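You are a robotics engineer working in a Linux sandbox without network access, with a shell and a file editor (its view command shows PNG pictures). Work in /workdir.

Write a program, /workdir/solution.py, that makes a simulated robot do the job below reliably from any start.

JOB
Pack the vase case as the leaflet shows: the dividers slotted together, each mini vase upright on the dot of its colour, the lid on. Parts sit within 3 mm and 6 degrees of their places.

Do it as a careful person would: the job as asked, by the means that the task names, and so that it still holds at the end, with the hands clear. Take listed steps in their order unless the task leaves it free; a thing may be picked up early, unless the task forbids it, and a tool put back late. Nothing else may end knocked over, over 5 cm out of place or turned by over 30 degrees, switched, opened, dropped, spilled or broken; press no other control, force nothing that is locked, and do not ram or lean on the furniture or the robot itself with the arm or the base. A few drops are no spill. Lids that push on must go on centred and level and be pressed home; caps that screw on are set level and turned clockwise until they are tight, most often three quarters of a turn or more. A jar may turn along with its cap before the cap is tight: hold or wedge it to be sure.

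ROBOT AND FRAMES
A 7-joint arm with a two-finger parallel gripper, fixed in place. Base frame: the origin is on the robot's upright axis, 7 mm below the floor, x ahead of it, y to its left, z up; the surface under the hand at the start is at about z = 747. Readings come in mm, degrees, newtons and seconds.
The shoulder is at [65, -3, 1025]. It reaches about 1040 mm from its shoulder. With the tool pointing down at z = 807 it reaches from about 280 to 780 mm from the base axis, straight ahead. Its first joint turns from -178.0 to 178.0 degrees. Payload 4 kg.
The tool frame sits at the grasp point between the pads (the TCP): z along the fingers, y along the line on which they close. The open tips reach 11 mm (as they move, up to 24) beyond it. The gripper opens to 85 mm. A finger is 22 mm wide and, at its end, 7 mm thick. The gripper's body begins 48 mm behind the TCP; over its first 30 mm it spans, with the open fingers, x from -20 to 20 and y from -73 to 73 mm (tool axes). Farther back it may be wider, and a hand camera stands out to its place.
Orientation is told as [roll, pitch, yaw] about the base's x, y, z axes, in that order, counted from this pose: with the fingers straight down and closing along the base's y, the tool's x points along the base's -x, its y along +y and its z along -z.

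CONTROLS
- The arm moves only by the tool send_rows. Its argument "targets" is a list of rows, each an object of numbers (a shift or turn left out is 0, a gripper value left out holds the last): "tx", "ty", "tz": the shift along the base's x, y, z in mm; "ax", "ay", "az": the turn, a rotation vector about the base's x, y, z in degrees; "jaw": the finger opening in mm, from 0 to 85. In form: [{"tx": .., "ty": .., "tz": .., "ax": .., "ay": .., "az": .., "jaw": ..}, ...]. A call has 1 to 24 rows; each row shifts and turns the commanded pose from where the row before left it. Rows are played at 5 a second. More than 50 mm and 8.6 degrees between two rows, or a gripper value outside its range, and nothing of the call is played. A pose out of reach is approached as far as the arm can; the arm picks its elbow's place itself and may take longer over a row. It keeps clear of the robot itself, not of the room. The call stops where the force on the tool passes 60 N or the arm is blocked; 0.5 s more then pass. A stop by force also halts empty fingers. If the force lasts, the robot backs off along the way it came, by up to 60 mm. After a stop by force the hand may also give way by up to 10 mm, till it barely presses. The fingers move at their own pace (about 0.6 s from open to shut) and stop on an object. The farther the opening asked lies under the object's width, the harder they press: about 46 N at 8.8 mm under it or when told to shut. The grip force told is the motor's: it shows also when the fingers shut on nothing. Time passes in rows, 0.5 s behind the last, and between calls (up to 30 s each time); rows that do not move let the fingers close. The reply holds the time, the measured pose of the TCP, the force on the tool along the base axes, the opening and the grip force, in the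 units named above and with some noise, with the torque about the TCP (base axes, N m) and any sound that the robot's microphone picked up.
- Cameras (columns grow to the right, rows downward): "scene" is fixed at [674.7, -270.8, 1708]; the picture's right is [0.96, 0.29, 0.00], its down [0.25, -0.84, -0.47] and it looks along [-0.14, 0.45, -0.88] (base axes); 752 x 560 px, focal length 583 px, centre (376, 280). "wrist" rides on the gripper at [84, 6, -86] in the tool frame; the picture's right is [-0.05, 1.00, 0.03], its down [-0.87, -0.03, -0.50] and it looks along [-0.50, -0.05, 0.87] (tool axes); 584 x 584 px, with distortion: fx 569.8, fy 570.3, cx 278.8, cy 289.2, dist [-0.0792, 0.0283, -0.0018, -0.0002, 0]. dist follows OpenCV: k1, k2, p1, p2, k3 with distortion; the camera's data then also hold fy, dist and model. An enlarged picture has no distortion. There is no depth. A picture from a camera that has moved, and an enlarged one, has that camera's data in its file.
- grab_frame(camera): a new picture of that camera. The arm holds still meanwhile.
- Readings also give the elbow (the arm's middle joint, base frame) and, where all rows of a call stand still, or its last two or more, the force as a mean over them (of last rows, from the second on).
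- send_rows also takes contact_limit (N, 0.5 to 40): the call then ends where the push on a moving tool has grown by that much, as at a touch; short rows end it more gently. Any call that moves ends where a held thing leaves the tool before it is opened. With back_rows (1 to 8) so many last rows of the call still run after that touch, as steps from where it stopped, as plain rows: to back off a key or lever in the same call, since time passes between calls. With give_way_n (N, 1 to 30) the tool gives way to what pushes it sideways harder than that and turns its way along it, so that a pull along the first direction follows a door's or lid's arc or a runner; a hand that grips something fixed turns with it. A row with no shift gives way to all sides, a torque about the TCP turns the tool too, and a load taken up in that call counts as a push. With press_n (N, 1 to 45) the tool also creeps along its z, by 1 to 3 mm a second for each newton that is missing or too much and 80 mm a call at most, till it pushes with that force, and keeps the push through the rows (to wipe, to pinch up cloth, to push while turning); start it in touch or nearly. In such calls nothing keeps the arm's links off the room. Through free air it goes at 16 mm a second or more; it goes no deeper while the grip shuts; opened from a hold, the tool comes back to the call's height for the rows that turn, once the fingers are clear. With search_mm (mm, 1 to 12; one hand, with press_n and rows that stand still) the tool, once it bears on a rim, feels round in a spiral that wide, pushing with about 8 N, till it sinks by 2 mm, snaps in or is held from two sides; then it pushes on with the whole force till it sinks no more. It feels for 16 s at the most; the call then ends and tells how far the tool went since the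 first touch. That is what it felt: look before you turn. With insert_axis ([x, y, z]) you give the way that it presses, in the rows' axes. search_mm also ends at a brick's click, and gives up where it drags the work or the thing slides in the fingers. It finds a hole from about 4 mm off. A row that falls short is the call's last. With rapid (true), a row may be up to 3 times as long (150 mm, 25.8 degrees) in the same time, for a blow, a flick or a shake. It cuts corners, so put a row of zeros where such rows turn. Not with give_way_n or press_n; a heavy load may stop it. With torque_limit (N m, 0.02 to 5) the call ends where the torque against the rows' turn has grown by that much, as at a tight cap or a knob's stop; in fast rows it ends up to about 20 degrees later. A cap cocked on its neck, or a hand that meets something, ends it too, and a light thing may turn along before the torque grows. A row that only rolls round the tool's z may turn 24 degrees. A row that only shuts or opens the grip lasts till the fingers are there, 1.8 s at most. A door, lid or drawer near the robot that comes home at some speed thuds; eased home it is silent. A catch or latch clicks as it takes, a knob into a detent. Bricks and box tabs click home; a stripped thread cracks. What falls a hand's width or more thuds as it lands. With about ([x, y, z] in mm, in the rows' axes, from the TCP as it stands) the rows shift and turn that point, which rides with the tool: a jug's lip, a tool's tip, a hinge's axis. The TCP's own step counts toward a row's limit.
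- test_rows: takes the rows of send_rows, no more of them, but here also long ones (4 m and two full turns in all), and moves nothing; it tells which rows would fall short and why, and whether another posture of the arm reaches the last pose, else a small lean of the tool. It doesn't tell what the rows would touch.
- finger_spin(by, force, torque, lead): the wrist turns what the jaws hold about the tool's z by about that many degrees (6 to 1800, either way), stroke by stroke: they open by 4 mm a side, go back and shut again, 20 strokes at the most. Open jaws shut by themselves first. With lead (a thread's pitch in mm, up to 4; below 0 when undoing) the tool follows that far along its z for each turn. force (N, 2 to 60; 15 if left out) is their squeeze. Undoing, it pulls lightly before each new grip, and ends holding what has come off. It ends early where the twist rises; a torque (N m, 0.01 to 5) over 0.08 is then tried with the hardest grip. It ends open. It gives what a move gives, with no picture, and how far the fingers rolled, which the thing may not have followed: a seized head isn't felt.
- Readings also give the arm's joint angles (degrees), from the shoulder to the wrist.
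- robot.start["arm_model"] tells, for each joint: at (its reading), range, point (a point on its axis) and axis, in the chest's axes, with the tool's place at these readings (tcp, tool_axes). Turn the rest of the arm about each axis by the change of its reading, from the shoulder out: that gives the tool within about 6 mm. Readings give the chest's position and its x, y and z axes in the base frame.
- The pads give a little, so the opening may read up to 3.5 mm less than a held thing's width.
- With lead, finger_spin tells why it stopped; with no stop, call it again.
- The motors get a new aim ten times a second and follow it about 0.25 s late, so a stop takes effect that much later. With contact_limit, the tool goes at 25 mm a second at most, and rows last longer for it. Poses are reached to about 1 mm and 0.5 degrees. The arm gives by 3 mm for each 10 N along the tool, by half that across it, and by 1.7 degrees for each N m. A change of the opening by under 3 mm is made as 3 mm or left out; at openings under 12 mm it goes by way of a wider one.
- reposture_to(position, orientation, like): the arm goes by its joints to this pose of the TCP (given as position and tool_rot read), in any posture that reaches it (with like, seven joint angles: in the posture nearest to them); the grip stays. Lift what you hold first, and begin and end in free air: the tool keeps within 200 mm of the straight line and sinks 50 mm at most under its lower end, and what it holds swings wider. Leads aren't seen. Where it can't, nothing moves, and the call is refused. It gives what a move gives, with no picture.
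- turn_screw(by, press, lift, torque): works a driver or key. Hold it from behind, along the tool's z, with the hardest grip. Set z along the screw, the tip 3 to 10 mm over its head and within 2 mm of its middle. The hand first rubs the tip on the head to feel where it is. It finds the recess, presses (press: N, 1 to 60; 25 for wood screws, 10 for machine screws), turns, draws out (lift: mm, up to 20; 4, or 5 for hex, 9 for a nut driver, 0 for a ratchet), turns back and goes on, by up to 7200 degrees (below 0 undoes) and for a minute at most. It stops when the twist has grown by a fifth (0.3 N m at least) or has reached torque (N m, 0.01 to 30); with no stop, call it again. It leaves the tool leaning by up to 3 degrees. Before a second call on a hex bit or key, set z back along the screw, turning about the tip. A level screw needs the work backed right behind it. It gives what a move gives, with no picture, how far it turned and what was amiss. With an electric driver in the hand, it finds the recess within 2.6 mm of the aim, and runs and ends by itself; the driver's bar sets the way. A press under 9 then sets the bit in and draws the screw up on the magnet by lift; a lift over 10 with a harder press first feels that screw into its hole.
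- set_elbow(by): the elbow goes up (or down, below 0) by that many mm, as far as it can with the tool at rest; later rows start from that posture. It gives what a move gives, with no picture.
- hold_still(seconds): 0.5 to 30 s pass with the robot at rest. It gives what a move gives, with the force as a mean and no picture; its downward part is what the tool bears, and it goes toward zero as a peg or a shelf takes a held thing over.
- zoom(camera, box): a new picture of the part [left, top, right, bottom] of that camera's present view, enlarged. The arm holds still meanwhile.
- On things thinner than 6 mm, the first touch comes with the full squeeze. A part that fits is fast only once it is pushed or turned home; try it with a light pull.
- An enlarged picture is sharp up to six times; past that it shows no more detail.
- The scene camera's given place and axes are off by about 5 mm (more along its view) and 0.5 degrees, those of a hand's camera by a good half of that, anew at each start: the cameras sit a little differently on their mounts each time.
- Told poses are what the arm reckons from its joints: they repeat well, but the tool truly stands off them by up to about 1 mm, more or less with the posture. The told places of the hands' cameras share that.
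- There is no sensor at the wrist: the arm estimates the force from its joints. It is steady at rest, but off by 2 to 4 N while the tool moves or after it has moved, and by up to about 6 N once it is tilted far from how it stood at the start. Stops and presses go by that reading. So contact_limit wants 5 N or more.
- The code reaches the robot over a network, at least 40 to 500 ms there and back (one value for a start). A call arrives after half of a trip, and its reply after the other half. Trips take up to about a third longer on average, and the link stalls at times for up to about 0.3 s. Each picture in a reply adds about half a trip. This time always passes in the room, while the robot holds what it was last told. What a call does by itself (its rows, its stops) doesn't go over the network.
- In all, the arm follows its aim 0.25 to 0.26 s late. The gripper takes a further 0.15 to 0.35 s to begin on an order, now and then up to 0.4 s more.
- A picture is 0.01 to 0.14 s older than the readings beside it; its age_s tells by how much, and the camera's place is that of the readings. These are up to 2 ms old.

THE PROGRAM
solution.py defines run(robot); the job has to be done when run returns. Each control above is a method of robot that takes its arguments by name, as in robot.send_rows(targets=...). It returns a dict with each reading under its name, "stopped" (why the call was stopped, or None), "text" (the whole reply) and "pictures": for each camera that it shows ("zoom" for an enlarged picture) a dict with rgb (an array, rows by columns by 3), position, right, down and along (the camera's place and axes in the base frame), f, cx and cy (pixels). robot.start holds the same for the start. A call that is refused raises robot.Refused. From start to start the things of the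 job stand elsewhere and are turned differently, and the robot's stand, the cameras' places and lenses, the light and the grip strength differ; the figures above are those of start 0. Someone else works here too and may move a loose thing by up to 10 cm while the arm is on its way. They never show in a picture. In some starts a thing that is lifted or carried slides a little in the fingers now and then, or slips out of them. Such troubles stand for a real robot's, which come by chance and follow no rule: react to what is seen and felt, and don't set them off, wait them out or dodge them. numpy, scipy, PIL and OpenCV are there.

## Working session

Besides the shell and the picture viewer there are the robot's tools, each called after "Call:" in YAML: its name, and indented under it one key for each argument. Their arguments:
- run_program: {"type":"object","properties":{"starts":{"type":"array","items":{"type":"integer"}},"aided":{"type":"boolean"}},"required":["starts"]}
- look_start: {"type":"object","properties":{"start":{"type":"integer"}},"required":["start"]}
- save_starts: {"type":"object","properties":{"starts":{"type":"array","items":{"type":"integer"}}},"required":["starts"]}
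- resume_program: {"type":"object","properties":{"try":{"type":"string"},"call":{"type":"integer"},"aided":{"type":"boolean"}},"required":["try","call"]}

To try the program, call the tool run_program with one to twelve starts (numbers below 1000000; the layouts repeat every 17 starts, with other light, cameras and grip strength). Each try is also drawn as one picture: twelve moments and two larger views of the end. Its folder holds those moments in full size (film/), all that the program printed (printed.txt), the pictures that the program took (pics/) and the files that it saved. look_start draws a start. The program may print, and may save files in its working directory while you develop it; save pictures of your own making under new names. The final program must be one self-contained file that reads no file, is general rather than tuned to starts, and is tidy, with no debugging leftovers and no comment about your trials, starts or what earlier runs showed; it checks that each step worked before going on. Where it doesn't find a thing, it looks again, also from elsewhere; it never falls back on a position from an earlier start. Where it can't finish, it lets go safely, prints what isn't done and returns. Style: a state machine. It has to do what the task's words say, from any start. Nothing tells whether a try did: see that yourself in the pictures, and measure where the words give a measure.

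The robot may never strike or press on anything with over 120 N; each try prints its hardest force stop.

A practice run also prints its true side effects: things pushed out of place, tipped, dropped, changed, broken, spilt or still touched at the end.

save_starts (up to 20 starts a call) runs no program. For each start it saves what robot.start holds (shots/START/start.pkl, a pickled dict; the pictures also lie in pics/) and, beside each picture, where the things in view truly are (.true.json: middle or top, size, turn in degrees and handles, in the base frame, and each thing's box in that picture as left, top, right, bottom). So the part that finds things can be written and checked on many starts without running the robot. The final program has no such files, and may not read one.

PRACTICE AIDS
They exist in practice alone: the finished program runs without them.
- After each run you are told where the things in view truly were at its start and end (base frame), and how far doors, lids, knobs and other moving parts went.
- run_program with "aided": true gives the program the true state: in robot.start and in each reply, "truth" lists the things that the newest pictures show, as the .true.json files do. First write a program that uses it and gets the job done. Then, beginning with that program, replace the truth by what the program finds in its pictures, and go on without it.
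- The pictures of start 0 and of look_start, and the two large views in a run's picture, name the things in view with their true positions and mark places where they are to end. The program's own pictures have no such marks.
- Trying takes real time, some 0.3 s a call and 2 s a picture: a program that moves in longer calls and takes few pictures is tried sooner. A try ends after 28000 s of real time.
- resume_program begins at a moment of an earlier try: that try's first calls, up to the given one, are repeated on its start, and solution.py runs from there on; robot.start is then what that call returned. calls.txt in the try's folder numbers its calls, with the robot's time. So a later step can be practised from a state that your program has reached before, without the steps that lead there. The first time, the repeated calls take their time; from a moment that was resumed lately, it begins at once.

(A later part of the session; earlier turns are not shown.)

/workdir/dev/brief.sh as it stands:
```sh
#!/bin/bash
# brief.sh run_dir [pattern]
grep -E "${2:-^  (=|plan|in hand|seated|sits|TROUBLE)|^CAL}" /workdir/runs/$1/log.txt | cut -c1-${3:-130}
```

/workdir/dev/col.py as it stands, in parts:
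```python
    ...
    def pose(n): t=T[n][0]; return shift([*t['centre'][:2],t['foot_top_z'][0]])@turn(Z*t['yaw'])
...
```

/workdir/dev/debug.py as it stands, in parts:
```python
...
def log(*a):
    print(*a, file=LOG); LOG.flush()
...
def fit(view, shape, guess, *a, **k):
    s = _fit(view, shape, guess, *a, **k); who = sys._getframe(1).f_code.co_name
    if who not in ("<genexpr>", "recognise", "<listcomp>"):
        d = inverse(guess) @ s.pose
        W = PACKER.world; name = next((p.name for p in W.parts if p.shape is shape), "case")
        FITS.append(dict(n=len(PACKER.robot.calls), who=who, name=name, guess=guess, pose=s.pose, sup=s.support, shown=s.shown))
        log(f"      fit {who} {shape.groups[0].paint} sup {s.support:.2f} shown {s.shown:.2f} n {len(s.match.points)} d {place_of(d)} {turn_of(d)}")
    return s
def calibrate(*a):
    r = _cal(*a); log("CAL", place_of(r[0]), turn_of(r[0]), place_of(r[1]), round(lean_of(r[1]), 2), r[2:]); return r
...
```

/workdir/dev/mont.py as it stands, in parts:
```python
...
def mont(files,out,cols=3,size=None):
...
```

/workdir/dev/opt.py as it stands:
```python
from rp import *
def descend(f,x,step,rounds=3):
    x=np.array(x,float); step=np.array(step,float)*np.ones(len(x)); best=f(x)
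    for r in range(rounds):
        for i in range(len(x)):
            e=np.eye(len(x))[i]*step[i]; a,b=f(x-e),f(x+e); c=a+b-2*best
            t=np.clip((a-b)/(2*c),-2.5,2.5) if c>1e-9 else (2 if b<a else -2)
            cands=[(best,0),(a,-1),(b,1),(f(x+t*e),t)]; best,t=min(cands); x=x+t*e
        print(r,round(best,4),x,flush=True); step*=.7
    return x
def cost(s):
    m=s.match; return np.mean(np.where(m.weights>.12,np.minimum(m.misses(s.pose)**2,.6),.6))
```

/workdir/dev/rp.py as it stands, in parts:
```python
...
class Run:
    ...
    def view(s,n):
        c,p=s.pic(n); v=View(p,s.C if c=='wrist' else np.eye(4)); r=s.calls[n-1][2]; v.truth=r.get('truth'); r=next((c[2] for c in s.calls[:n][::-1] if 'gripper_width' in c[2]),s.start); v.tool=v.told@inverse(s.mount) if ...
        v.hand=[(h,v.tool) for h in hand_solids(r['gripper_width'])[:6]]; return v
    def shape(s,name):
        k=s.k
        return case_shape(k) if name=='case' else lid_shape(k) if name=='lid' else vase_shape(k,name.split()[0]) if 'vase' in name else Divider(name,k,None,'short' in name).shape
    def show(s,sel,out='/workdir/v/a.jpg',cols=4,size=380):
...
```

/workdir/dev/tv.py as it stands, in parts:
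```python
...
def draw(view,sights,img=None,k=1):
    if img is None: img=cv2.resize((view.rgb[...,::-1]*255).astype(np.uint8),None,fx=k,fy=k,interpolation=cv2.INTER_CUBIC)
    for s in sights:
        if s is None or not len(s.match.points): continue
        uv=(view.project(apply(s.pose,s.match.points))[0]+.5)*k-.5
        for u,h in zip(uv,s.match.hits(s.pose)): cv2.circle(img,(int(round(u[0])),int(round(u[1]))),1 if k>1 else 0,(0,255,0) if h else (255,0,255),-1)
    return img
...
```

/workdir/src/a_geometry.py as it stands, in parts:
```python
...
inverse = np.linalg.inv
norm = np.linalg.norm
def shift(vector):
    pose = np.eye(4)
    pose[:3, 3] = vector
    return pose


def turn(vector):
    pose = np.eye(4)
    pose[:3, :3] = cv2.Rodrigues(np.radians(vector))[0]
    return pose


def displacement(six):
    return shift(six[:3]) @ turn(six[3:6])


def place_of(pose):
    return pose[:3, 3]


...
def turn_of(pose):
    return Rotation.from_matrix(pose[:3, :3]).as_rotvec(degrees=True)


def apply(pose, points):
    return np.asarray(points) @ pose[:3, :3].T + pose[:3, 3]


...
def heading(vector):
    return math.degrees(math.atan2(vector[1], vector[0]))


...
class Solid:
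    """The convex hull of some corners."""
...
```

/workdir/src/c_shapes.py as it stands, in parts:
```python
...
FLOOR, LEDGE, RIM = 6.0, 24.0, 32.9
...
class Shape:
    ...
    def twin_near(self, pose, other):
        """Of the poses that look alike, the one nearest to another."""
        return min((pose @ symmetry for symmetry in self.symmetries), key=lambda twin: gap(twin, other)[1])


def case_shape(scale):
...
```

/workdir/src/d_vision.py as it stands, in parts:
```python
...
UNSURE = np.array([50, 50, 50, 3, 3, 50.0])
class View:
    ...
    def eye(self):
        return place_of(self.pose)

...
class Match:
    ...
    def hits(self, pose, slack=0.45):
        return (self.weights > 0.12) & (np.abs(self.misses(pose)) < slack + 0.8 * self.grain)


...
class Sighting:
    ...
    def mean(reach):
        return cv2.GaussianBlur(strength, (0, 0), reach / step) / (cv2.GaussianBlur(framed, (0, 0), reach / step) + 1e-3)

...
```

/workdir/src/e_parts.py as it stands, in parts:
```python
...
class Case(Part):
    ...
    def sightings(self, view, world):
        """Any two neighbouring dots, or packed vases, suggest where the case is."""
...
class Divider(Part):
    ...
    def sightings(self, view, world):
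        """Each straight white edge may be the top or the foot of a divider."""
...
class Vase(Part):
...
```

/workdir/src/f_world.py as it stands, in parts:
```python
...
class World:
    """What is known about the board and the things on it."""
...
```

Call:
run_program:
  starts: [0,3,4]
  aided: true

```text
start 0: the program ran to its end; ended at 578 s after 310 calls; force stops 0; side effects: none; picture: runs/009_start0/film.png
truly, at the start (base frame, mm): vase case middle [475.0, 169.0, 772.0], turned -155.0 degrees; long divider middle [606.0, 319.0, 770.0], turned 131.0 degrees; short divider middle [444.0, 452.0, 770.0], turned 117.0 degrees; short divider middle [495.0, 483.0, 770.0], turned 146.0 degrees; red mini vase middle [715.0, 19.0, 783.0], turned -30.0 degrees; orange mini vase middle [775.0, 183.0, 783.0], turned -117.0 degrees; yellow mini vase middle [601.0, -50.0, 783.0], turned 179.0 degrees; green mini vase middle [612.0, 54.0, 783.0], turned -64.0 degrees; blue mini vase middle [822.0, 112.0, 783.0], turned 175.0 degrees; purple mini vase middle [604.0, 125.0, 783.0], turned -69.0 degrees; clear case lid middle [287.0, 450.0, 787.0], turned 124.0 degrees; blue project board middle [545.0, 268.0, 756.0], turned -51.0 degrees
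truly, at the end (base frame, mm): vase case middle [474.0, 168.0, 772.0], turned -156.0 degrees; long divider middle [474.0, 168.0, 776.0], turned -156.0 degrees; short divider middle [497.0, 178.0, 776.0], turned -65.0 degrees; short divider middle [451.0, 158.0, 776.0], turned 114.0 degrees; red mini vase middle [531.0, 165.0, 789.0], turned -66.0 degrees; orange mini vase middle [485.0, 147.0, 789.0], turned -66.0 degrees; yellow mini vase middle [440.0, 124.0, 789.0], turned -156.0 degrees; green mini vase middle [612.0, 54.0, 783.0], turned -64.0 degrees; blue mini vase middle [822.0, 112.0, 783.0], turned 175.0 degrees; purple mini vase middle [419.0, 172.0, 789.0], turned 114.0 degrees; clear case lid middle [287.0, 450.0, 787.0], turned 124.0 degrees; blue project board middle [545.0, 268.0, 756.0], turned -51.0 degrees; vase case leaflet middle [787.0, 478.0, 880.0], turned -37.0 degrees
#172 CHECK: the purple vase does not sit right
#194 CHECK: the purple vase does not sit right
#216 CHECK: the purple vase does not sit right
#240 CHECK: the purple vase does not sit right
#262 CHECK: the purple vase does not sit right
#286 CHECK: the purple vase does not sit right
#310 CHECK: the purple vase does not sit right
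Not done: purple vase, blue vase, green vase, lid

start 3: the program ran to its end; ended at 537 s after 254 calls; force stops 0; side effects: none; picture: runs/009_start3/film.png
truly, at the start (base frame, mm): vase case middle [435.0, 126.0, 764.0], turned 135.0 degrees; long divider middle [640.0, 266.0, 763.0], turned 130.0 degrees; short divider middle [486.0, 382.0, 763.0], turned 129.0 degrees; short divider middle [534.0, 395.0, 763.0], turned 131.0 degrees; red mini vase middle [733.0, 63.0, 775.0], turned 172.0 degrees; orange mini vase middle [695.0, -4.0, 775.0], turned -107.0 degrees; yellow mini vase middle [504.0, 33.0, 775.0], turned 5.0 degrees; green mini vase middle [835.0, 15.0, 775.0], turned -124.0 degrees; blue mini vase middle [691.0, -190.0, 775.0], turned -99.0 degrees; purple mini vase middle [750.0, 156.0, 775.0], turned -41.0 degrees; clear case lid middle [347.0, 369.0, 779.0], turned -4.0 degrees; blue project board middle [569.0, 180.0, 748.0], turned -51.0 degrees
truly, at the end (base frame, mm): vase case middle [436.0, 126.0, 764.0], turned 134.0 degrees; long divider middle [437.0, 126.0, 768.0], turned 134.0 degrees; short divider middle [419.0, 144.0, 768.0], turned 44.0 degrees; short divider middle [454.0, 109.0, 768.0], turned -126.0 degrees; red mini vase middle [457.0, 73.0, 781.0], turned 44.0 degrees; orange mini vase middle [419.0, 109.0, 781.0], turned -135.0 degrees; yellow mini vase middle [387.0, 145.0, 781.0], turned 44.0 degrees; green mini vase middle [835.0, 15.0, 775.0], turned -124.0 degrees; blue mini vase middle [691.0, -190.0, 775.0], turned -99.0 degrees; purple mini vase middle [419.0, 180.0, 781.0], turned 135.0 degrees; clear case lid middle [347.0, 369.0, 779.0], turned -4.0 degrees; blue project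 board middle [569.0, 180.0, 748.0], turned -51.0 degrees; vase case leaflet middle [868.0, 309.0, 872.0], turned -53.0 degrees
#115 CHECK: the orange vase does not sit right
#121 GRASP: the orange vase cannot be gripped where it is
#127 GRASP: the orange vase cannot be gripped where it is
#170 CHECK: the red vase does not sit right
#216 CHECK: the purple vase does not sit right
#224 GRASP: the purple vase is no longer where it was
#230 GRASP: the purple vase cannot be gripped where it is
#236 GRASP: the purple vase cannot be gripped where it is
#242 GRASP: the purple vase cannot be gripped where it is
#248 GRASP: the purple vase cannot be gripped where it is
#254 GRASP: the purple vase cannot be gripped where it is
Not done: purple vase, blue vase, green vase, lid

start 4: the program ran to its end; ended at 687 s after 387 calls; force stops 0; side effects: none; picture: runs/009_start4/film.png
truly, at the start (base frame, mm): vase case middle [430.0, 271.0, 764.0], turned 63.0 degrees; long divider middle [556.0, 378.0, 762.0], turned 136.0 degrees; short divider middle [354.0, 496.0, 762.0], turned 126.0 degrees; short divider middle [434.0, 550.0, 762.0], turned 145.0 degrees; red mini vase middle [706.0, 269.0, 775.0], turned -72.0 degrees; orange mini vase middle [581.0, 111.0, 775.0], turned -39.0 degrees; yellow mini vase middle [764.0, 233.0, 775.0], turned -136.0 degrees; green mini vase middle [616.0, 210.0, 775.0], turned 85.0 degrees; blue mini vase middle [660.0, -73.0, 775.0], turned 16.0 degrees; purple mini vase middle [733.0, 40.0, 775.0], turned -97.0 degrees; clear case lid middle [188.0, 459.0, 779.0], turned -154.0 degrees; blue project board middle [488.0, 307.0, 747.0], turned -44.0 degrees; vase case leaflet middle [640.0, 593.0, 871.0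], turned -51.0 degrees
truly, at the end (base frame, mm): vase case middle [430.0, 272.0, 764.0], turned 63.0 degrees; long divider middle [430.0, 273.0, 768.0], turned -118.0 degrees; short divider middle [442.0, 295.0, 768.0], turned -27.0 degrees; short divider middle [418.0, 250.0, 768.0], turned -27.0 degrees; red mini vase middle [384.0, 239.0, 781.0], turned -118.0 degrees; orange mini vase middle [408.0, 284.0, 781.0], turned -28.0 degrees; yellow mini vase middle [432.0, 329.0, 781.0], turned -118.0 degrees; green mini vase middle [430.0, 216.0, 781.0], turned -28.0 degrees; blue mini vase middle [454.0, 261.0, 781.0], turned 153.0 degrees; purple mini vase middle [476.0, 307.0, 781.0], turned -28.0 degrees; clear case lid middle [188.0, 459.0, 779.0], turned -154.0 degrees; blue project board middle [488.0, 307.0, 747.0], turned -44.0 degrees; vase case leaflet middle [640.0, 593.0, 871.0], turned -51.0 degrees
#184 CARRY: the arm did not arrive: stopped in row 17: the held thing left the tool; the commanded pose is now the measured one
#228 CHECK: the blue vase does not sit right
#269 CHECK: the green vase does not sit right
#277 GRASP: the green vase is no longer where it was
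#299 CHECK: the green vase does not sit right
#321 CHECK: the green vase does not sit right
#343 CHECK: the green vase does not sit right
#365 CHECK: the green vase does not sit right
#387 CHECK: the green vase does not sit right
Not done: green vase, lid
```

```bash
cd /workdir/dev; for s in 0 3 4; do ./brief.sh 009_start$s "^CAL|sits_right [yorpbg]|^  sits" | sed -n '1p;5,20p' | paste - - | sed 's/  */ /g'; done; sed -n '/#18[0-9] /,+2p' ../runs/009_start4/log.txt | cut -c1-200|head -30; python -c "
from rp import *
ims=[]
for s in (0,3,4): ims+=Run(f'009_start{s}').show(lambda f:f['who']=='sits_right' and f['n'] in ({0:(172,),3:(115,170,216),4:(228,269)}[s]),out=None,size=400)
mont(ims,'../v/a.jpg',3)"
```

```text
CALIBRATE cpu 1	 sits [ 0.62 -0.82 -0.22] [-0.33 0.02 0.19]
 fit sits_right yellow sup 0.94 shown 0.80 n 119 d [-0.93 -1.46 -0.61] [-0.02 -0.05 0.03]	 sits [-0.59 -1.45 -1.68] [ 0.04 0.06 -0.22]
 fit sits_right orange sup 0.94 shown 0.82 n 133 d [-0.53 0.99 -0.28] [ 0.15 -0.15 -0.39]	 sits [ 0.62 1.16 -1.59] [ 0.11 -0.01 -0.46]
 fit sits_right red sup 0.95 shown 0.86 n 122 d [ 0.28 -1.23 0.1 ] [-0.18 0.02 0.06]	 sits [ 0.08 -1.64 -1.72] [-0.05 -0.02 0.19]
 fit sits_right purple sup 0.92 shown 0.80 n 119 d [ 0.96 0.86 -1.18] [-0.03 0.13 0.13]	 sits [ 1.66 0.6 -2.52] [-0.03 -0.06 0.17]
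 fit sits_right purple sup 0.88 shown 0.80 n 119 d [ 1.06 1.4 -1.64] [-0.09 -0.06 -0.3 ]	 sits [ 1.47 1.01 -3.06] [-0.32 0.01 -0.38]
 fit sits_right purple sup 0.88 shown 0.81 n 120 d [ 1.47 1.81 -1.62] [-0.04 0.01 0.38]	 sits [ 1.41 1.81 -3.05] [ 0.1 -0.04 0.35]
 fit sits_right purple sup 0.87 shown 0.80 n 119 d [ 0.27 -1.92 -0.83] [ 0.09 0.08 -0.06]	 sits [ 0.11 -1.97 -2.32] [-0.13 0.24 -0.19]
 fit sits_right purple sup 0.90 shown 0.80 n 119 d [ 1.19 -1.46 -1.39] [-0.06 0.07 -0.09]	
CALIBRATE cpu 0	 sits [-1.71 0.2 0.5 ] [-0.21 0. -0.34]
 fit sits_right yellow sup 0.79 shown 0.68 n 115 d [ 0.86 -0.35 -0.27] [ 0.03 -0.25 -0.48]	 sits [ 0.78 0.18 -2.45] [ 0.24 -0.06 -0.36]
 fit sits_right orange sup 0.42 shown 0.78 n 125 d [ 2.25 1.57 -0.23] [-0.03 -0.08 -0.45]	 sits [ 2.21 1.41 -0.3 ] [ 0. -0.12 -0.56]
 fit sits_right orange sup 0.89 shown 0.75 n 120 d [-0.59 -0.04 -1.72] [ 0.12 -0.24 0.02]	 sits [-0.4 0.15 -2.08] [-0.14 -0.12 -0.16]
 fit sits_right red sup 0.92 shown 0.54 n 79 d [-0.03 -2.45 -0.71] [-0.09 -0.12 -0.49]	 sits [-0.17 -1.46 -2.28] [ 0.13 -0.08 -0.43]
 fit sits_right red sup 0.57 shown 0.54 n 80 d [0.11 0.42 0.08] [-0.06 -0.02 -1.11]	 sits [ 0.65 0.91 -2.2 ] [ 0.03 -0.18 -1.34]
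 fit sits_right purple sup 0.41 shown 0.66 n 119 d [ 0.02 -0.8 0.16] [ 0.12 -0.06 9.91]	 sits [ 1.13 -0.96 -1.38] [ 0.17 -0.13 9.76]
CALIBRATE cpu 1	 sits [ 0.33 -0.04 -0.32] [0.28 0.09 0.01]
 fit sits_right yellow sup 0.88 shown 0.80 n 137 d [0.19 0.1 0.66] [-0.09 -0.09 -0.32]	 sits [ 0.45 -0.31 -0.42] [-0.16 -0.1 -0.48]
 fit sits_right orange sup 0.76 shown 0.71 n 129 d [ 0.8 -0.1 0.23] [-0.26 -0.14 0.14]	 sits [ 0.57 -0.09 -0.56] [-0.29 -0.1 -0.1 ]
 fit sits_right red sup 0.87 shown 0.71 n 117 d [-0.05 -0.08 -0.33] [ 0.25 -0.09 -0.1 ]	 sits [-0.47 -0.54 -1.25] [ 0.05 -0.06 -0.07]
 fit sits_right purple sup 0.90 shown 0.90 n 139 d [ 0.27 1.32 -0.8 ] [ 0.04 -0.11 -0.19]	 sits [ 0.96 1.15 -1.72] [ 0.07 -0.35 -0.29]
 fit sits_right blue sup 0.97 shown 0.81 n 119 d [ 0.06 0.5 -2.03] [-0.45 0.11 0.25]	 sits [-0.19 0.45 -2.58] [-0.34 0.09 0.37]
 fit sits_right blue sup 0.97 shown 0.81 n 119 d [-0.14 0.26 -1.44] [-0.02 -0.43 0.47]	 sits [ 0.26 -0.03 -2.5 ] [-0.07 -0.27 0.33]
 fit sits_right green sup 0.93 shown 0.69 n 102 d [-0.23 -2.17 -2.27] [ 0.25 -0.11 -0.08]	 sits [-0.1 -2.28 -3.2 ] [ 0.12 0.01 -0.2 ]
 fit sits_right green sup 0.91 shown 0.69 n 101 d [ 0.24 1.85 -1.93] [-0.16 -0.04 -0.04]	
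   #180 send_rows n=1 lim=None t=339.4 p=[659.7, -72.0, 831.9] r=[-0.1, 0.1, 151.2] F=[-0.2, -3.2, 0.7] w=60.9 0.0N  
   #181 send_rows n=11 lim=6.0 t=342.2 p=[659.7, -72.5, 802.0] r=[-0.1, 0.0, 151.2] F=[-0.4, -0.7, 0.3] w=60.5 0.0N  
   #182 send_rows n=1 lim=None t=343.9 p=[659.7, -72.4, 802.1] r=[-0.1, 0.0, 151.2] F=[-0.4, -0.9, 0.5] w=42.8 7.7N  
   #183 send_rows n=4 lim=None t=345.3 p=[659.4, -72.2, 822.1] r=[-0.1, 0.1, 151.2] F=[0.8, -2.1, -0.7] w=42.8 7.4N  
  plan [ 0.    0.   54.46] pitch 0 43.441878828196906 True
CARRY blue vase cpu 20
   #184 send_rows n=22 lim=None t=349.1 p=[497.9, 187.4, 879.7] r=[0.2, 0.2, -173.9] F=[-0.7, -3.7, -0.2] w=38.4 0.1N stopped in row 17: the held thing left the tool; the commanded pose is now the mea
  TROUBLE the arm did not arrive: stopped in row 17: the held thing left the tool; the commanded pose is now the measured one
  = blue vase [659.5  -72.14 747.17] ERR [-0.5   0.85 -0.55] yaw 0.2 lean 0.0/0
   #185 send_rows n=1 lim=None t=349.9 p=[497.9, 187.3, 879.7] r=[0.2, 0.2, -173.9] F=[-1.0, -3.7, -0.5] w=38.4 0.0N  
   #186 send_rows n=1 lim=None t=351.1 p=[497.9, 187.3, 879.8] r=[0.2, 0.2, -173.9] F=[-1.0, -3.7, -0.3] w=49.6 0.0N  
   #187 send_rows n=4 lim=None t=352.4 p=[498.0, 187.2, 910.0] r=[0.2, 0.3, -173.9] F=[-1.3, -3.1, -0.1] w=49.6 0.1N  
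   #188 send_rows n=8 lim=None t=354.6 p=[553.8, 213.2, 1033.2] r=[-1.1, 3.7, -154.8] F=[-1.4, -2.5, -0.6] w=49.6 0.1N  
   #189 pic 44
      fit follow green sup 0.99 shown 1.00 n 138 d [ 0.05 -0.71 -0.12] [ 0.11 -0.28  1.3 ]
```

View /workdir/v/a.jpg

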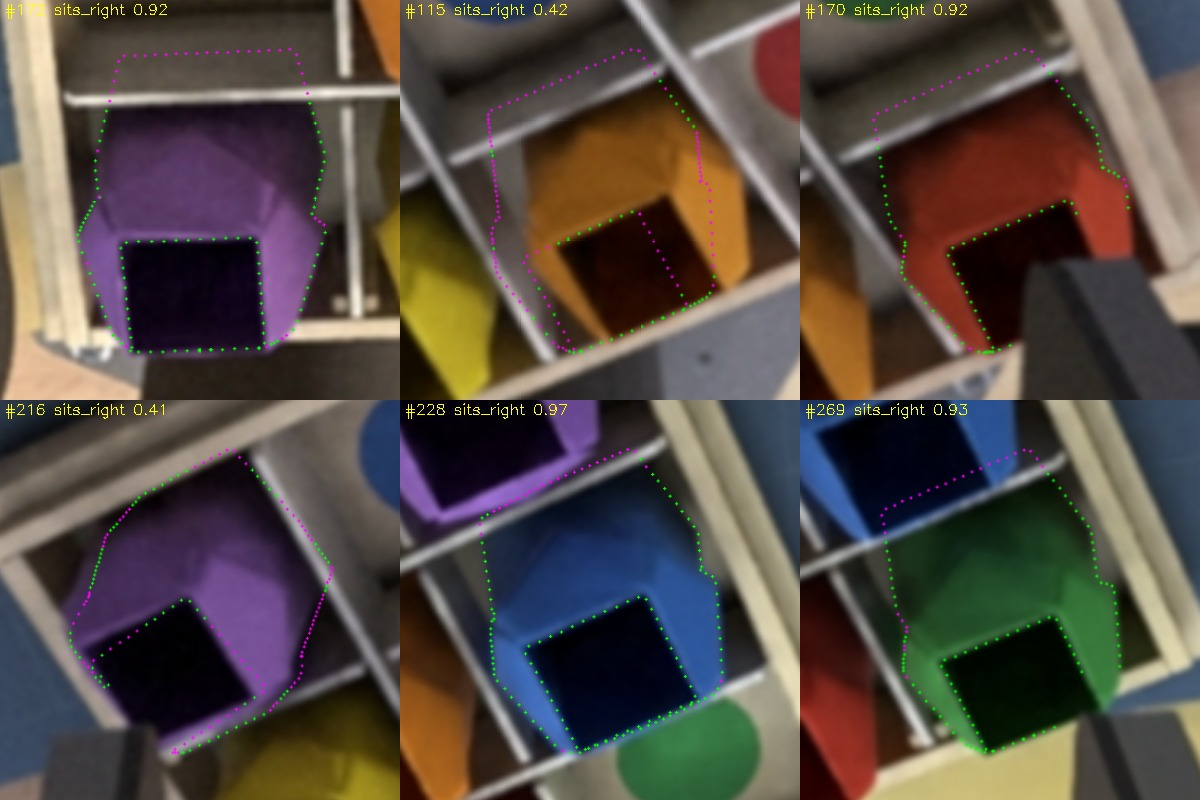

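```bash
cd /workdir/dev; cat > seg.sh <<'E'
#!/bin/bash
# seg.sh run from to
sed -n "/^   #$2 /,/^   #$3 /p" /workdir/runs/$1/log.txt | grep -v "fit settled" | sed 's/  */ /g; s/send_rows //; s/lim=None //; s/ t=[0-9.]*//; s/, / /g; s/stopped in row/STOP/; s/the force on the tool changed.*/force/' | cut -c1-${4:-150}
E
chmod +x seg.sh; ./seg.sh 009_start3 100 116; ./seg.sh 009_start3 203 217; for s in 0 3 4; do grep "^CAL " ../runs/009_start$s/log.txt; done
```

```text
 #100 n=11 lim=6.0 p=[695.5 -4.7 802.5] r=[0.1 -0.1 -152.3] F=[0.8 0.3 -1.8] w=59.5 0.0N 
 #101 n=1 p=[695.6 -4.7 803.0] r=[0.1 0.0 -152.3] F=[0.5 0.4 -1.5] w=40.0 7.9N 
 #102 n=4 p=[695.7 -4.3 822.3] r=[0.1 0.0 -152.3] F=[0.8 0.0 -5.2] w=40.0 8.2N 
 plan [ 0. 0. 53.74] pitch 0 42.08662227066199 True
CARRY orange vase cpu 13
 #103 n=18 p=[419.4 108.3 870.4] r=[-0.2 0.0 179.1] F=[0.0 1.4 -1.9] w=40.0 7.8N 
 #104 pic 28
 fit watch_load orange sup 0.79 shown 0.83 n 139 d [-1.66 1.94 -2.9 ] [ 0.94 0.75 -0.62]
 fit follow dot sup 0.93 shown 0.55 n 194 d [-0.29 -0.64 -0.1 ] [-0. -0.01 -0.05]
 = orange vase [416.67 109.01 813.77] ERR [-1.8 -0.18 -1.81] yaw -0.5 lean 1.2/0
 = case [436.6 125.61 748.51] ERR [ 0.6 -0.38 0.61] yaw -0.1 lean 0.0/0
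 in hand [-1.42 -0.06 2.92] [ 0.14 -1.2 0.62]
SEAT orange vase cpu 14
 #105 n=1 p=[420.4 107.6 869.1] r=[-0.1 1.1 179.6] F=[-0.8 2.4 -2.4] w=40.0 7.7N 
 #106 n=24 lim=6.0 p=[420.4 107.7 833.2] r=[0.4 1.2 179.6] F=[-0.7 1.8 -1.6] w=40.0 8.3N 
 #107 n=16 lim=6.0 p=[419.9 108.3 822.8] r=[0.4 1.2 179.6] F=[-1.2 0.3 -3.2] w=40.0 8.2N STOP 10: force
 #108 n=24 p=[419.4 108.1 821.8] r=[0.4 1.4 179.8] F=[-0.5 -1.1 -2.3] w=40.0 8.4N 
 #109 n=24 p=[420.1 108.4 821.8] r=[0.2 1.2 179.4] F=[-1.6 -0.2 -2.0] w=40.0 8.0N 
 #110 n=8 lim=6.0 p=[420.4 108.4 811.0] r=[0.1 1.2 179.4] F=[-0.4 -0.1 -0.6] w=40.0 8.0N 
 seated [-0.04 -0.16 -0.07] [ 0.03 -0.04 -0.11]
RELEASE orange vase cpu 14
 #111 n=1 p=[420.2 108.4 811.0] r=[0.1 1.3 179.4] F=[-0.1 0.0 -0.6] w=40.0 8.7N 
 #112 n=1 p=[420.1 108.3 810.9] r=[0.1 1.2 179.4] F=[-0.9 -0.1 -2.2] w=48.0 0.0N 
 #113 n=7 p=[418.9 108.0 860.5] r=[0.1 1.3 179.4] F=[0.4 1.4 -3.9] w=48.0 0.2N 
CHECK orange vase cpu 14
 #114 n=8 p=[504.5 146.9 979.7] r=[-5.2 4.1 -159.3] F=[0.3 -0.4 -3.1] w=48.0 0.0N 
 #115 pic 29
 fit follow dot sup 0.95 shown 0.75 n 272 d [0.51 0.94 0.2 ] [0.01 0.01 0.05]
 fit sits_right orange sup 0.42 shown 0.78 n 125 d [ 2.25 1.57 -0.23] [-0.03 -0.08 -0.45]
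 TROUBLE the orange vase does not sit right
 = orange vase [420.62 111.46 754.26] ERR [-3.41 4.41 -0.32] yaw -2.6 lean 0.1/0
 = case [437.63 125.89 748.68] ERR [ 1.63 -0.11 0.79] yaw -0.1 lean 0.0/0
 sits [ 2.21 1.41 -0.3 ] [ 0. -0.12 -0.56]
RECOVER orange vase cpu 14
 #116 n=1 p=[504.4 146.7 979.4] r=[-5.2 4.1 -159.3] F=[0.3 -0.4 -3.3] w=48.0 0.1N 
 #203 n=4 p=[752.0 151.8 820.2] r=[0.1 -15.1 93.7] F=[-0.6 0.0 -4.2] w=40.0 7.9N 
 plan [-2.44 -2.44 50.9 ] pitch 15 42.08662227066199 True
CARRY purple vase cpu 26
 #204 n=24 p=[475.3 176.0 878.3] r=[5.0 -8.9 -121.8] F=[0.6 1.3 -3.2] w=40.0 8.4N 
 #205 n=6 p=[420.4 181.0 868.0] r=[0.0 -15.2 -91.2] F=[-1.2 0.0 -0.5] w=40.0 8.1N 
 #206 pic 48
 fit watch_load purple sup 0.80 shown 0.80 n 128 d [ 1.6 1.74 -2.13] [-0.28 0.33 -1.17]
 fit follow dot sup 0.98 shown 0.55 n 196 d [-0.85 -0.17 0.1 ] [ 0.02 -0.03 0.04]
 #207 n=1 p=[420.4 184.6 870.4] r=[0.0 -15.2 -89.9] F=[-0.2 -0.4 -1.6] w=40.0 7.8N 
 #208 pic 49
 fit watch_load purple sup 0.78 shown 0.80 n 128 d [ 0.24 0.21 -0.23] [-0.21 0.04 -0.45]
 fit follow dot sup 0.99 shown 0.55 n 195 d [-0.13 -0.17 0.08] [ 0.02 -0.02 -0. ]
 = purple vase [420.28 178.07 817.12] ERR [ 0.33 -2.17 -1.45] yaw -1.5 lean 0.5/0
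 = case [436.68 126.49 748.59] ERR [0.68 0.49 0.69] yaw 0.1 lean 0.0/0
 in hand [-2.52 0.24 3.08] [0.5 0.61 1.54]
SEAT purple vase cpu 26
 #209 n=1 p=[419.2 185.1 865.9] r=[0.1 -15.7 -89.4] F=[-0.4 -1.1 -0.8] w=40.0 8.1N 
 #210 n=24 lim=6.0 p=[419.6 185.1 829.6] r=[0.2 -15.7 -89.4] F=[1.6 0.5 0.7] w=40.0 8.8N 
 #211 n=16 lim=6.0 p=[419.1 184.8 806.1] r=[0.1 -15.7 -89.5] F=[0.6 -0.3 0.1] w=40.0 8.5N 
 seated [ 1.12 -0.16 -1.54] [ 0.05 -0.07 -0.14]
RELEASE purple vase cpu 26
 #212 n=1 p=[419.4 185.1 805.9] r=[0.2 -15.6 -89.5] F=[0.9 -0.5 1.8] w=40.0 8.3N 
 #213 n=1 p=[419.6 185.2 804.9] r=[0.2 -15.6 -89.5] F=[0.8 -0.4 -0.2] w=48.0 0.1N 
 #214 n=7 p=[419.6 198.3 853.6] r=[0.3 -15.5 -89.5] F=[0.7 0.2 -5.5] w=48.0 0.0N 
CHECK purple vase cpu 26
 #215 n=14 p=[504.3 147.9 979.2] r=[-5.7 3.8 -159.2] F=[-1.3 1.0 -2.9] w=48.0 0.0N 
 #216 pic 50
 fit follow dot sup 0.91 shown 0.68 n 247 d [0.96 0.53 0.16] [ 0.02 0.01 -0.02]
 fit sits_right purple sup 0.41 shown 0.66 n 119 d [ 0.02 -0.8 0.16] [ 0.12 -0.06 9.91]
 TROUBLE the purple vase does not sit right
 = purple vase [419.8 178.25 753.15] ERR [ 0.78 -1.67 -1.42] yaw 8.8 lean 0.2/0
 = case [437.7 126.15 748.65] ERR [1.7 0.15 0.75] yaw 0.0 lean 0.0/0
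 sits [ 1.13 -0.96 -1.38] [ 0.17 -0.13 9.76]
RECOVER purple vase cpu 26
 #217 n=1 p=[504.2 148.0 979.3] r=[-5.7 3.8 -159.2] F=[-1.2 0.9 -2.8] w=48.0 0.0N 
CAL [ 1.72 -0.17  1.45] [ 0.08 -0.15  0.1 ] [474.33 168.2  755.97] 0.09 (np.float64(0.9960110411588785), 0.14237382310542937)
CAL [-2.52 -0.76  2.03] [-0.3  -0.06  0.69] [435.82 125.89 748.48] 0.34 (np.float64(0.9787586574572555), 0.3102772553348538)
CAL [-2.14 -0.06  2.21] [ 0.07 -0.09 -0.12] [430.2  271.16 747.17] 0.1 (np.float64(1.0102762518185326), 0.3738780296248862)
```

```bash
cd /workdir/dev; cat > t6.py <<'E'
from opt import *
R=Run('009_start3')
for n in (104,115,121,127):
    print(n,[(t['name'][:6],t['centre'],t['yaw'],t['tilt'],t['size']) for t in R.view(n).truth if t['name'][:5] in('orang','vase ','short')and 'leaf' not in t['name']] if n in R.pics else '')
print(R.pics[26:40])
mont([draw(R.view(n),[],k=2)[150:900,200:950] for n in (104,115)],'../v/a.jpg',2)
for s in (0,3,4):
  R=Run(f'009_start{s}')
  for f in [f for f in R.fits if f['who']=='watch_load' and 'vase' in f['name']][:5:2]:
    v=R.view(f['n']); o=[]
    for q in (1,.97,.94,.91):
        sh=R.shape(f['name']); a=(inverse(f['pose'])@v.tool)[:3,1]; sh.points=sh.points-(1-q)*np.outer(sh.points@a,a); sh.opaque=[Solid(b.corners-(1-q)*np.outer(b.corners@a,a)) for b in sh.opaque]
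        S=fit(v,sh,f['guess'],Vase.play,5,axes=v.tool); o.append(f"{q}: {cost(S):.3f} {place_of(inverse(v.tool)@S.pose)-place_of(inverse(v.tool)@f['guess'])}")
    print(s,f['n'],*o)
E
python t6.py
```

```text
104 [('vase c', [436.0, 126.0, 764.0], 134.0, 0, [169.0, 120.0, 32.0]), ('short ', [419.0, 143.0, 768.0], 44.0, 1, [98.0, 2.0, 28.0]), ('short ', [453.0, 109.0, 768.0], -136.0, 0, [98.0, 2.0, 28.0]), ('orange', [419.0, 109.0, 842.0], -136.0, 0, [44.0, 44.0, 53.0])]
115 [('vase c', [436.0, 126.0, 764.0], 134.0, 0, [169.0, 120.0, 32.0]), ('short ', [419.0, 144.0, 768.0], 44.0, 0, [98.0, 2.0, 28.0]), ('short ', [454.0, 108.0, 768.0], -128.0, 0, [98.0, 2.0, 28.0]), ('orange', [424.0, 107.0, 781.0], -134.0, 0, [44.0, 44.0, 53.0])]
121 
127 
[98, 104, 115, 120, 126, 132, 135, 141, 149, 151, 154, 160, 162, 170]
0 88 1: 0.171 [-1.34  0.04  2.56] 0.97: 0.118 [-0.27  0.04  1.67] 0.94: 0.079 [ 0.8  -0.07  0.71] 0.91: 0.115 [ 2.09  0.01 -0.66]
0 124 1: 0.167 [-1.81  0.    1.52] 0.97: 0.094 [-0.66  0.03  0.6 ] 0.94: 0.043 [ 0.55 -0.12 -0.47] 0.91: 0.095 [ 1.77 -0.05 -1.72]
0 162 1: 0.176 [-1.46 -0.1   1.54] 0.97: 0.102 [-0.28  0.03  0.61] 0.94: 0.066 [ 0.84  0.03 -0.43] 0.91: 0.121 [ 1.89 -0.05 -1.64]
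3 85 1: 0.140 [-2.83 -0.12  2.39] 0.97: 0.099 [-1.5   0.13  1.39] 0.94: 0.100 [-0.14  0.15 -0.02] 0.91: 0.178 [ 1.02 -0.04 -1.52]
3 141 1: 0.207 [0.37 0.46 0.15] 0.97: 0.109 [ 0.4  -0.05  0.5 ] 0.94: 0.113 [ 1.38 -0.23 -0.6 ] 0.91: 0.166 [ 2.44 -0.24 -1.84]
3 162 1: 0.166 [-0.24  0.02  0.33] 0.97: 0.120 [ 0.96  0.23 -0.72] 0.94: 0.112 [ 2.2   0.31 -1.96] 0.91: 0.186 [ 3.07  0.39 -3.27]
4 90 1: 0.131 [-1.11  0.45  1.92] 0.97: 0.066 [-0.12  0.19  0.84] 0.94: 0.084 [ 1.    0.28 -0.73] 0.91: 0.122 [ 1.64  0.76 -1.83]
4 126 1: 0.109 [-1.37 -0.13  0.67] 0.97: 0.079 [-0.32 -0.03 -0.33] 0.94: 0.141 [ 0.9  -0.21 -1.63] 0.91: 0.207 [ 2.23 -0.46 -2.8 ]
4 164 1: 0.102 [-0.83 -0.26  1.48] 0.97: 0.075 [ 0.3  -0.24  0.32] 0.94: 0.136 [ 1.5  -0.27 -1.05] 0.91: 0.241 [ 2.58 -0.08 -2.25]
```

View /workdir/v/a.jpg

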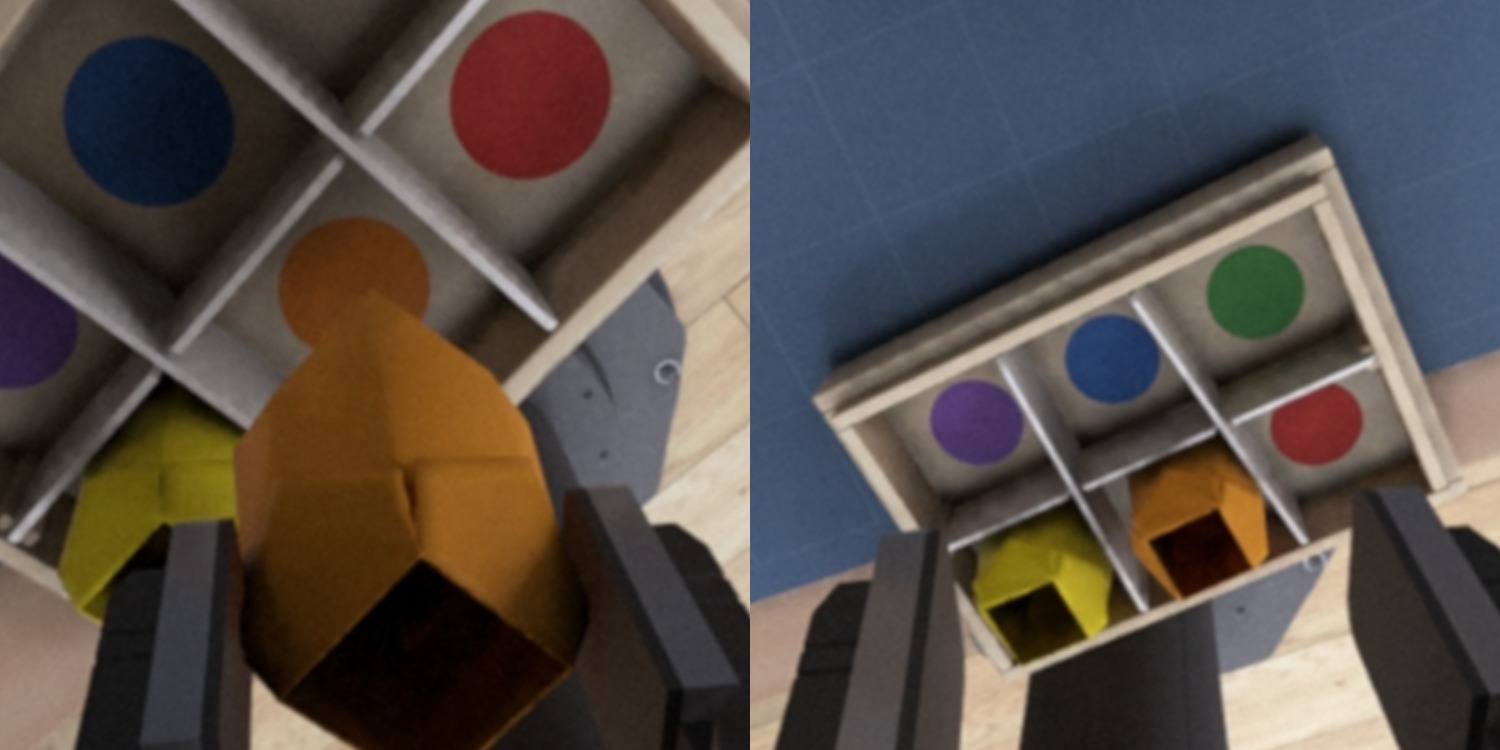

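```bash
cd /workdir/dev
cat > t7.py <<'E'
from opt import *
for s in (0,3,4):
    R=Run(f'009_start{s}'); B=[t for t in R.start['truth'] if 'board' in t['name']][0]; kt=B['size'][0]/805
    case=Case(1.); F=[f for f in R.fits if f['who']=='calibrate']; P=F[0]['pose']; case.pose=shift([*P[:2,3],R.level])@turn(Z*heading(P[:,0]))
    shots=[]
    for n in R.pics[1:9]:
        v=R.view(n); v.pose=v.told; w=World(756.); w.board=np.eye(4); w.board_half=np.array([2000,2000]); S=case.sightings(v,w)
        if S:
            S=fit(v,case.shape,S[0].pose,UNSURE,3)
            if S.support>.6 and S.shown>.6: shots.append((v,S))
    for sh in (shots[-5:],shots):
        C,P,k,e=calibrate(sh,case); print(s,len(sh),place_of(C),turn_of(C),place_of(P),turn_of(inverse(case.pose)@P),'k/kt %.4f e %.2f'%(k/kt,e),B['foot_top_z'])
    for v,S in shots:
        v.pose=v.told@C; S=fit(v,case_shape(k),P,UNSURE,2); d=S.pose@inverse(P); print('    ',place_of(S.pose)-place_of(P),turn_of(d),round(S.support,2),round(norm(v.eye-place_of(P))))
E
python t7.py
```

```text
0 5 [ 1.71 -0.17  1.54] [ 0.07 -0.15  0.07] [474.33 168.2  755.97] [-0.01  0.02 -0.12] k/kt 0.9957 e 0.14 [747.0, 764.0]
0 6 [ 1.54 -0.36  1.71] [ 0.02 -0.11 -0.05] [474.32 168.21 756.06] [0.02 0.02 0.01] k/kt 0.9944 e 0.26 [747.0, 764.0]
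     [ 0.17 -0.13  0.11] [-0.19 -0.02  0.03] 0.97 536
     [ 0.02 -0.01 -0.21] [-0.06  0.04 -0.01] 1.0 229
     [-0.12  0.05 -0.16] [0.04 0.08 0.04] 0.92 328
     [-0.02  0.02 -0.19] [0.05 0.08 0.01] 1.0 213
     [0.15 0.26 0.18] [0.16 0.05 0.01] 0.99 222
     [-0.05 -0.05  0.42] [ 0.09 -0.22  0.04] 0.98 259
3 5 [-2.5  -0.78  2.19] [-0.3  -0.07  0.71] [435.8  125.91 748.49] [ 0.13 -0.11 -0.76] k/kt 0.9866 e 0.31 [740.0, 756.0]
3 6 [-2.61 -1.2   1.44] [-0.42 -0.04  0.52] [435.91 125.78 748.72] [ 0.17 -0.1  -0.57] k/kt 0.9889 e 0.50 [740.0, 756.0]
     [1.39 0.27 3.31] [-0.13 -0.19  0.08] 0.9 552
     [ 0.04 -0.1   0.23] [ 0.01 -0.21  0.05] 0.93 218
     [ 0.9  -0.23  1.02] [-0.08 -0.19  0.16] 0.9 326
     [ 0.2  -0.09  0.01] [-0.02  0.17 -0.01] 0.89 221
     [-0.07  0.3   0.08] [-0.25 -0.08  0.13] 0.94 252
     [0.14 0.23 0.6 ] [ 0.16 -0.02  0.  ] 0.96 270
4 5 [-2.13 -0.07  2.15] [ 0.06 -0.09 -0.09] [430.2  271.16 747.17] [0.07 0.05 0.08] k/kt 0.9908 e 0.37 [738.0, 755.0]
4 6 [-2.23 -0.39  2.63] [-0.02 -0.07 -0.36] [430.2  271.15 747.33] [0.05 0.02 0.37] k/kt 0.9884 e 0.50 [738.0, 755.0]
     [0.37 0.37 2.14] [0.41 0.15 0.01] 0.88 521
     [ 0.09 -0.31  0.54] [ 0.1  -0.2  -0.07] 1.0 235
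     [ 0.73 -0.22  1.  ] [ 0.28 -0.   -0.08] 0.99 336
     [ 0.01 -0.06 -0.09] [ 0.04 -0.01  0.01] 0.99 220
     [-0.01  0.28  0.01] [ 0.09  0.14 -0.05] 0.99 229
     [-0.26 -0.05  0.91] [0.37 0.14 0.07] 1.0 265
```

```bash
cd /workdir/dev; cat > t8.py <<'E'
from opt import *
import sys
def chain(model,q):
    T=np.eye(4); out=[]
    for at,p,a,qq in zip(model['at'],model['point'],model['axis'],q):
        p=np.array(p);a=np.array(a); out.append((apply(T,p),T[:3,:3]@a)); T=T@shift(p)@turn(a*(qq-at))@shift(-p)
    return out
for name in sys.argv[1:]:
    R=Run(name); B=[t for t in R.start['truth'] if 'board' in t['name']]; kt=B[0]['size'][0]/805 if B else R.k
    case=Case(R.k); F=[f for f in R.fits if f['who']=='calibrate']; P=F[0]['pose']; P0=shift([*P[:2,3],R.level])@turn(Z*heading(P[:,0])); L=[]
    for n in R.pics[1:12]:
        v=R.view(n); w=World(R.level); w.board=np.eye(4); w.board_half=np.array([2000,2000]); S=case.sightings(v,w)
        if S:
            S=fit(v,case.shape,case.shape.twin_near(S[0].pose,P0),UNSURE,3)
            if S.support>.6 and S.shown>.4:
                on=S.match.hits(S.pose)&(S.match.owners==0); q=next(c[2]['joint angles'] for c in R.calls[:n][::-1] if 'joint angles' in c[2])
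                J=np.array([np.r_[np.radians(np.cross(a,-(p+R.start['chest position']))),a] for p,a in chain(R.start['arm_model'],q)])
                L.append((v.told,S.match.points[on]/R.k,S.match.planes[on]@v.pose[:3,:3],J))
    def mis(x):
        o=[]
        for told,pts,pl,J in L:
            p=apply(inverse(displacement(x[17:24]@J)@told@displacement(x[:6]))@P0@displacement(x[6:12]),pts*(1+x[12]/100)); r2=(p[:,:2]**2).sum(1,keepdims=True)/p[:,2:]**2
            p[:,:2]=p[:,:2]*(1+x[13]/100+x[16]*r2)+p[:,2:]*x[14:16]/570; o.append((p*pl).sum(1))
        return o
    for tag,lens,jo in (('base',[1e-4]*4,1e-5),('f',[2,1e-4,1e-4,1e-5],1e-5),('lens',[2,5,5,.05],1e-5),('joints',[1e-4]*4,.15)):
        doubt=np.array([8,8,8,1,1,1,100,100,100,.3,.3,100,10]+lens+[jo]*7)*2
        x=least_squares(lambda x:np.concatenate([*mis(x),x/doubt]),np.zeros(24),loss='soft_l1',f_scale=.5,x_scale=np.minimum(doubt,1)).x
        print(name,len(L),tag,'k/kt %.4f'%((1+x[12]/100)/kt),'rms %.3f'%np.sqrt(np.mean(np.concatenate(mis(x))**2)),x[:6],x[13:17] if tag!='joints' else x[17:])
E
python t8.py 009_start0 009_start3 009_start4
```

```text
009_start0 8 base k/kt 0.9940 rms 0.154 [ 1.49 -0.34  1.81  0.03 -0.1   0.03] [-0. -0.  0.  0.]
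009_start0 8 f k/kt 0.9940 rms 0.153 [ 1.53 -0.28  2.11  0.04 -0.1   0.03] [-0.13 -0.   -0.    0.  ]
009_start0 8 lens k/kt 0.9951 rms 0.151 [ 1.57 -0.23  2.16  0.09 -0.12  0.03] [-0.31 -0.05 -0.27  0.01]
009_start0 8 joints k/kt 0.9933 rms 0.149 [ 1.3  -0.26  1.87  0.05 -0.05  0.09] [-0.   -0.03  0.01  0.03 -0.    0.02  0.  ]
009_start3 9 base k/kt 0.9939 rms 0.329 [-2.48 -0.92  0.3  -0.35 -0.07  0.28] [-0. -0.  0. -0.]
009_start3 9 f k/kt 0.9933 rms 0.326 [-2.42 -0.78  1.07 -0.32 -0.09  0.29] [-0.28 -0.   -0.    0.  ]
009_start3 9 lens k/kt 0.9943 rms 0.322 [-2.49 -0.66  1.71 -0.13 -0.37  0.35] [-0.66 -3.06 -1.52 -0.  ]
009_start3 9 joints k/kt 0.9939 rms 0.319 [-2.21 -1.36  0.61 -0.42 -0.15  0.29] [-0.   -0.02  0.05  0.03  0.07 -0.06 -0.  ]
009_start4 8 base k/kt 0.9942 rms 0.317 [-2.45 -0.43  1.21 -0.03 -0.02 -0.03] [-0. -0.  0. -0.]
009_start4 8 f k/kt 0.9938 rms 0.313 [-2.47 -0.27  2.5   0.01 -0.02 -0.03] [-0.51 -0.   -0.   -0.  ]
009_start4 8 lens k/kt 0.9940 rms 0.310 [-2.45 -0.24  2.72  0.17 -0.43 -0.01] [-0.6  -4.1  -1.56 -0.01]
009_start4 8 joints k/kt 0.9941 rms 0.314 [-2.67 -0.31  0.98 -0.01  0.04  0.05] [ 0.   -0.   -0.02  0.04 -0.03  0.03  0.01]
```

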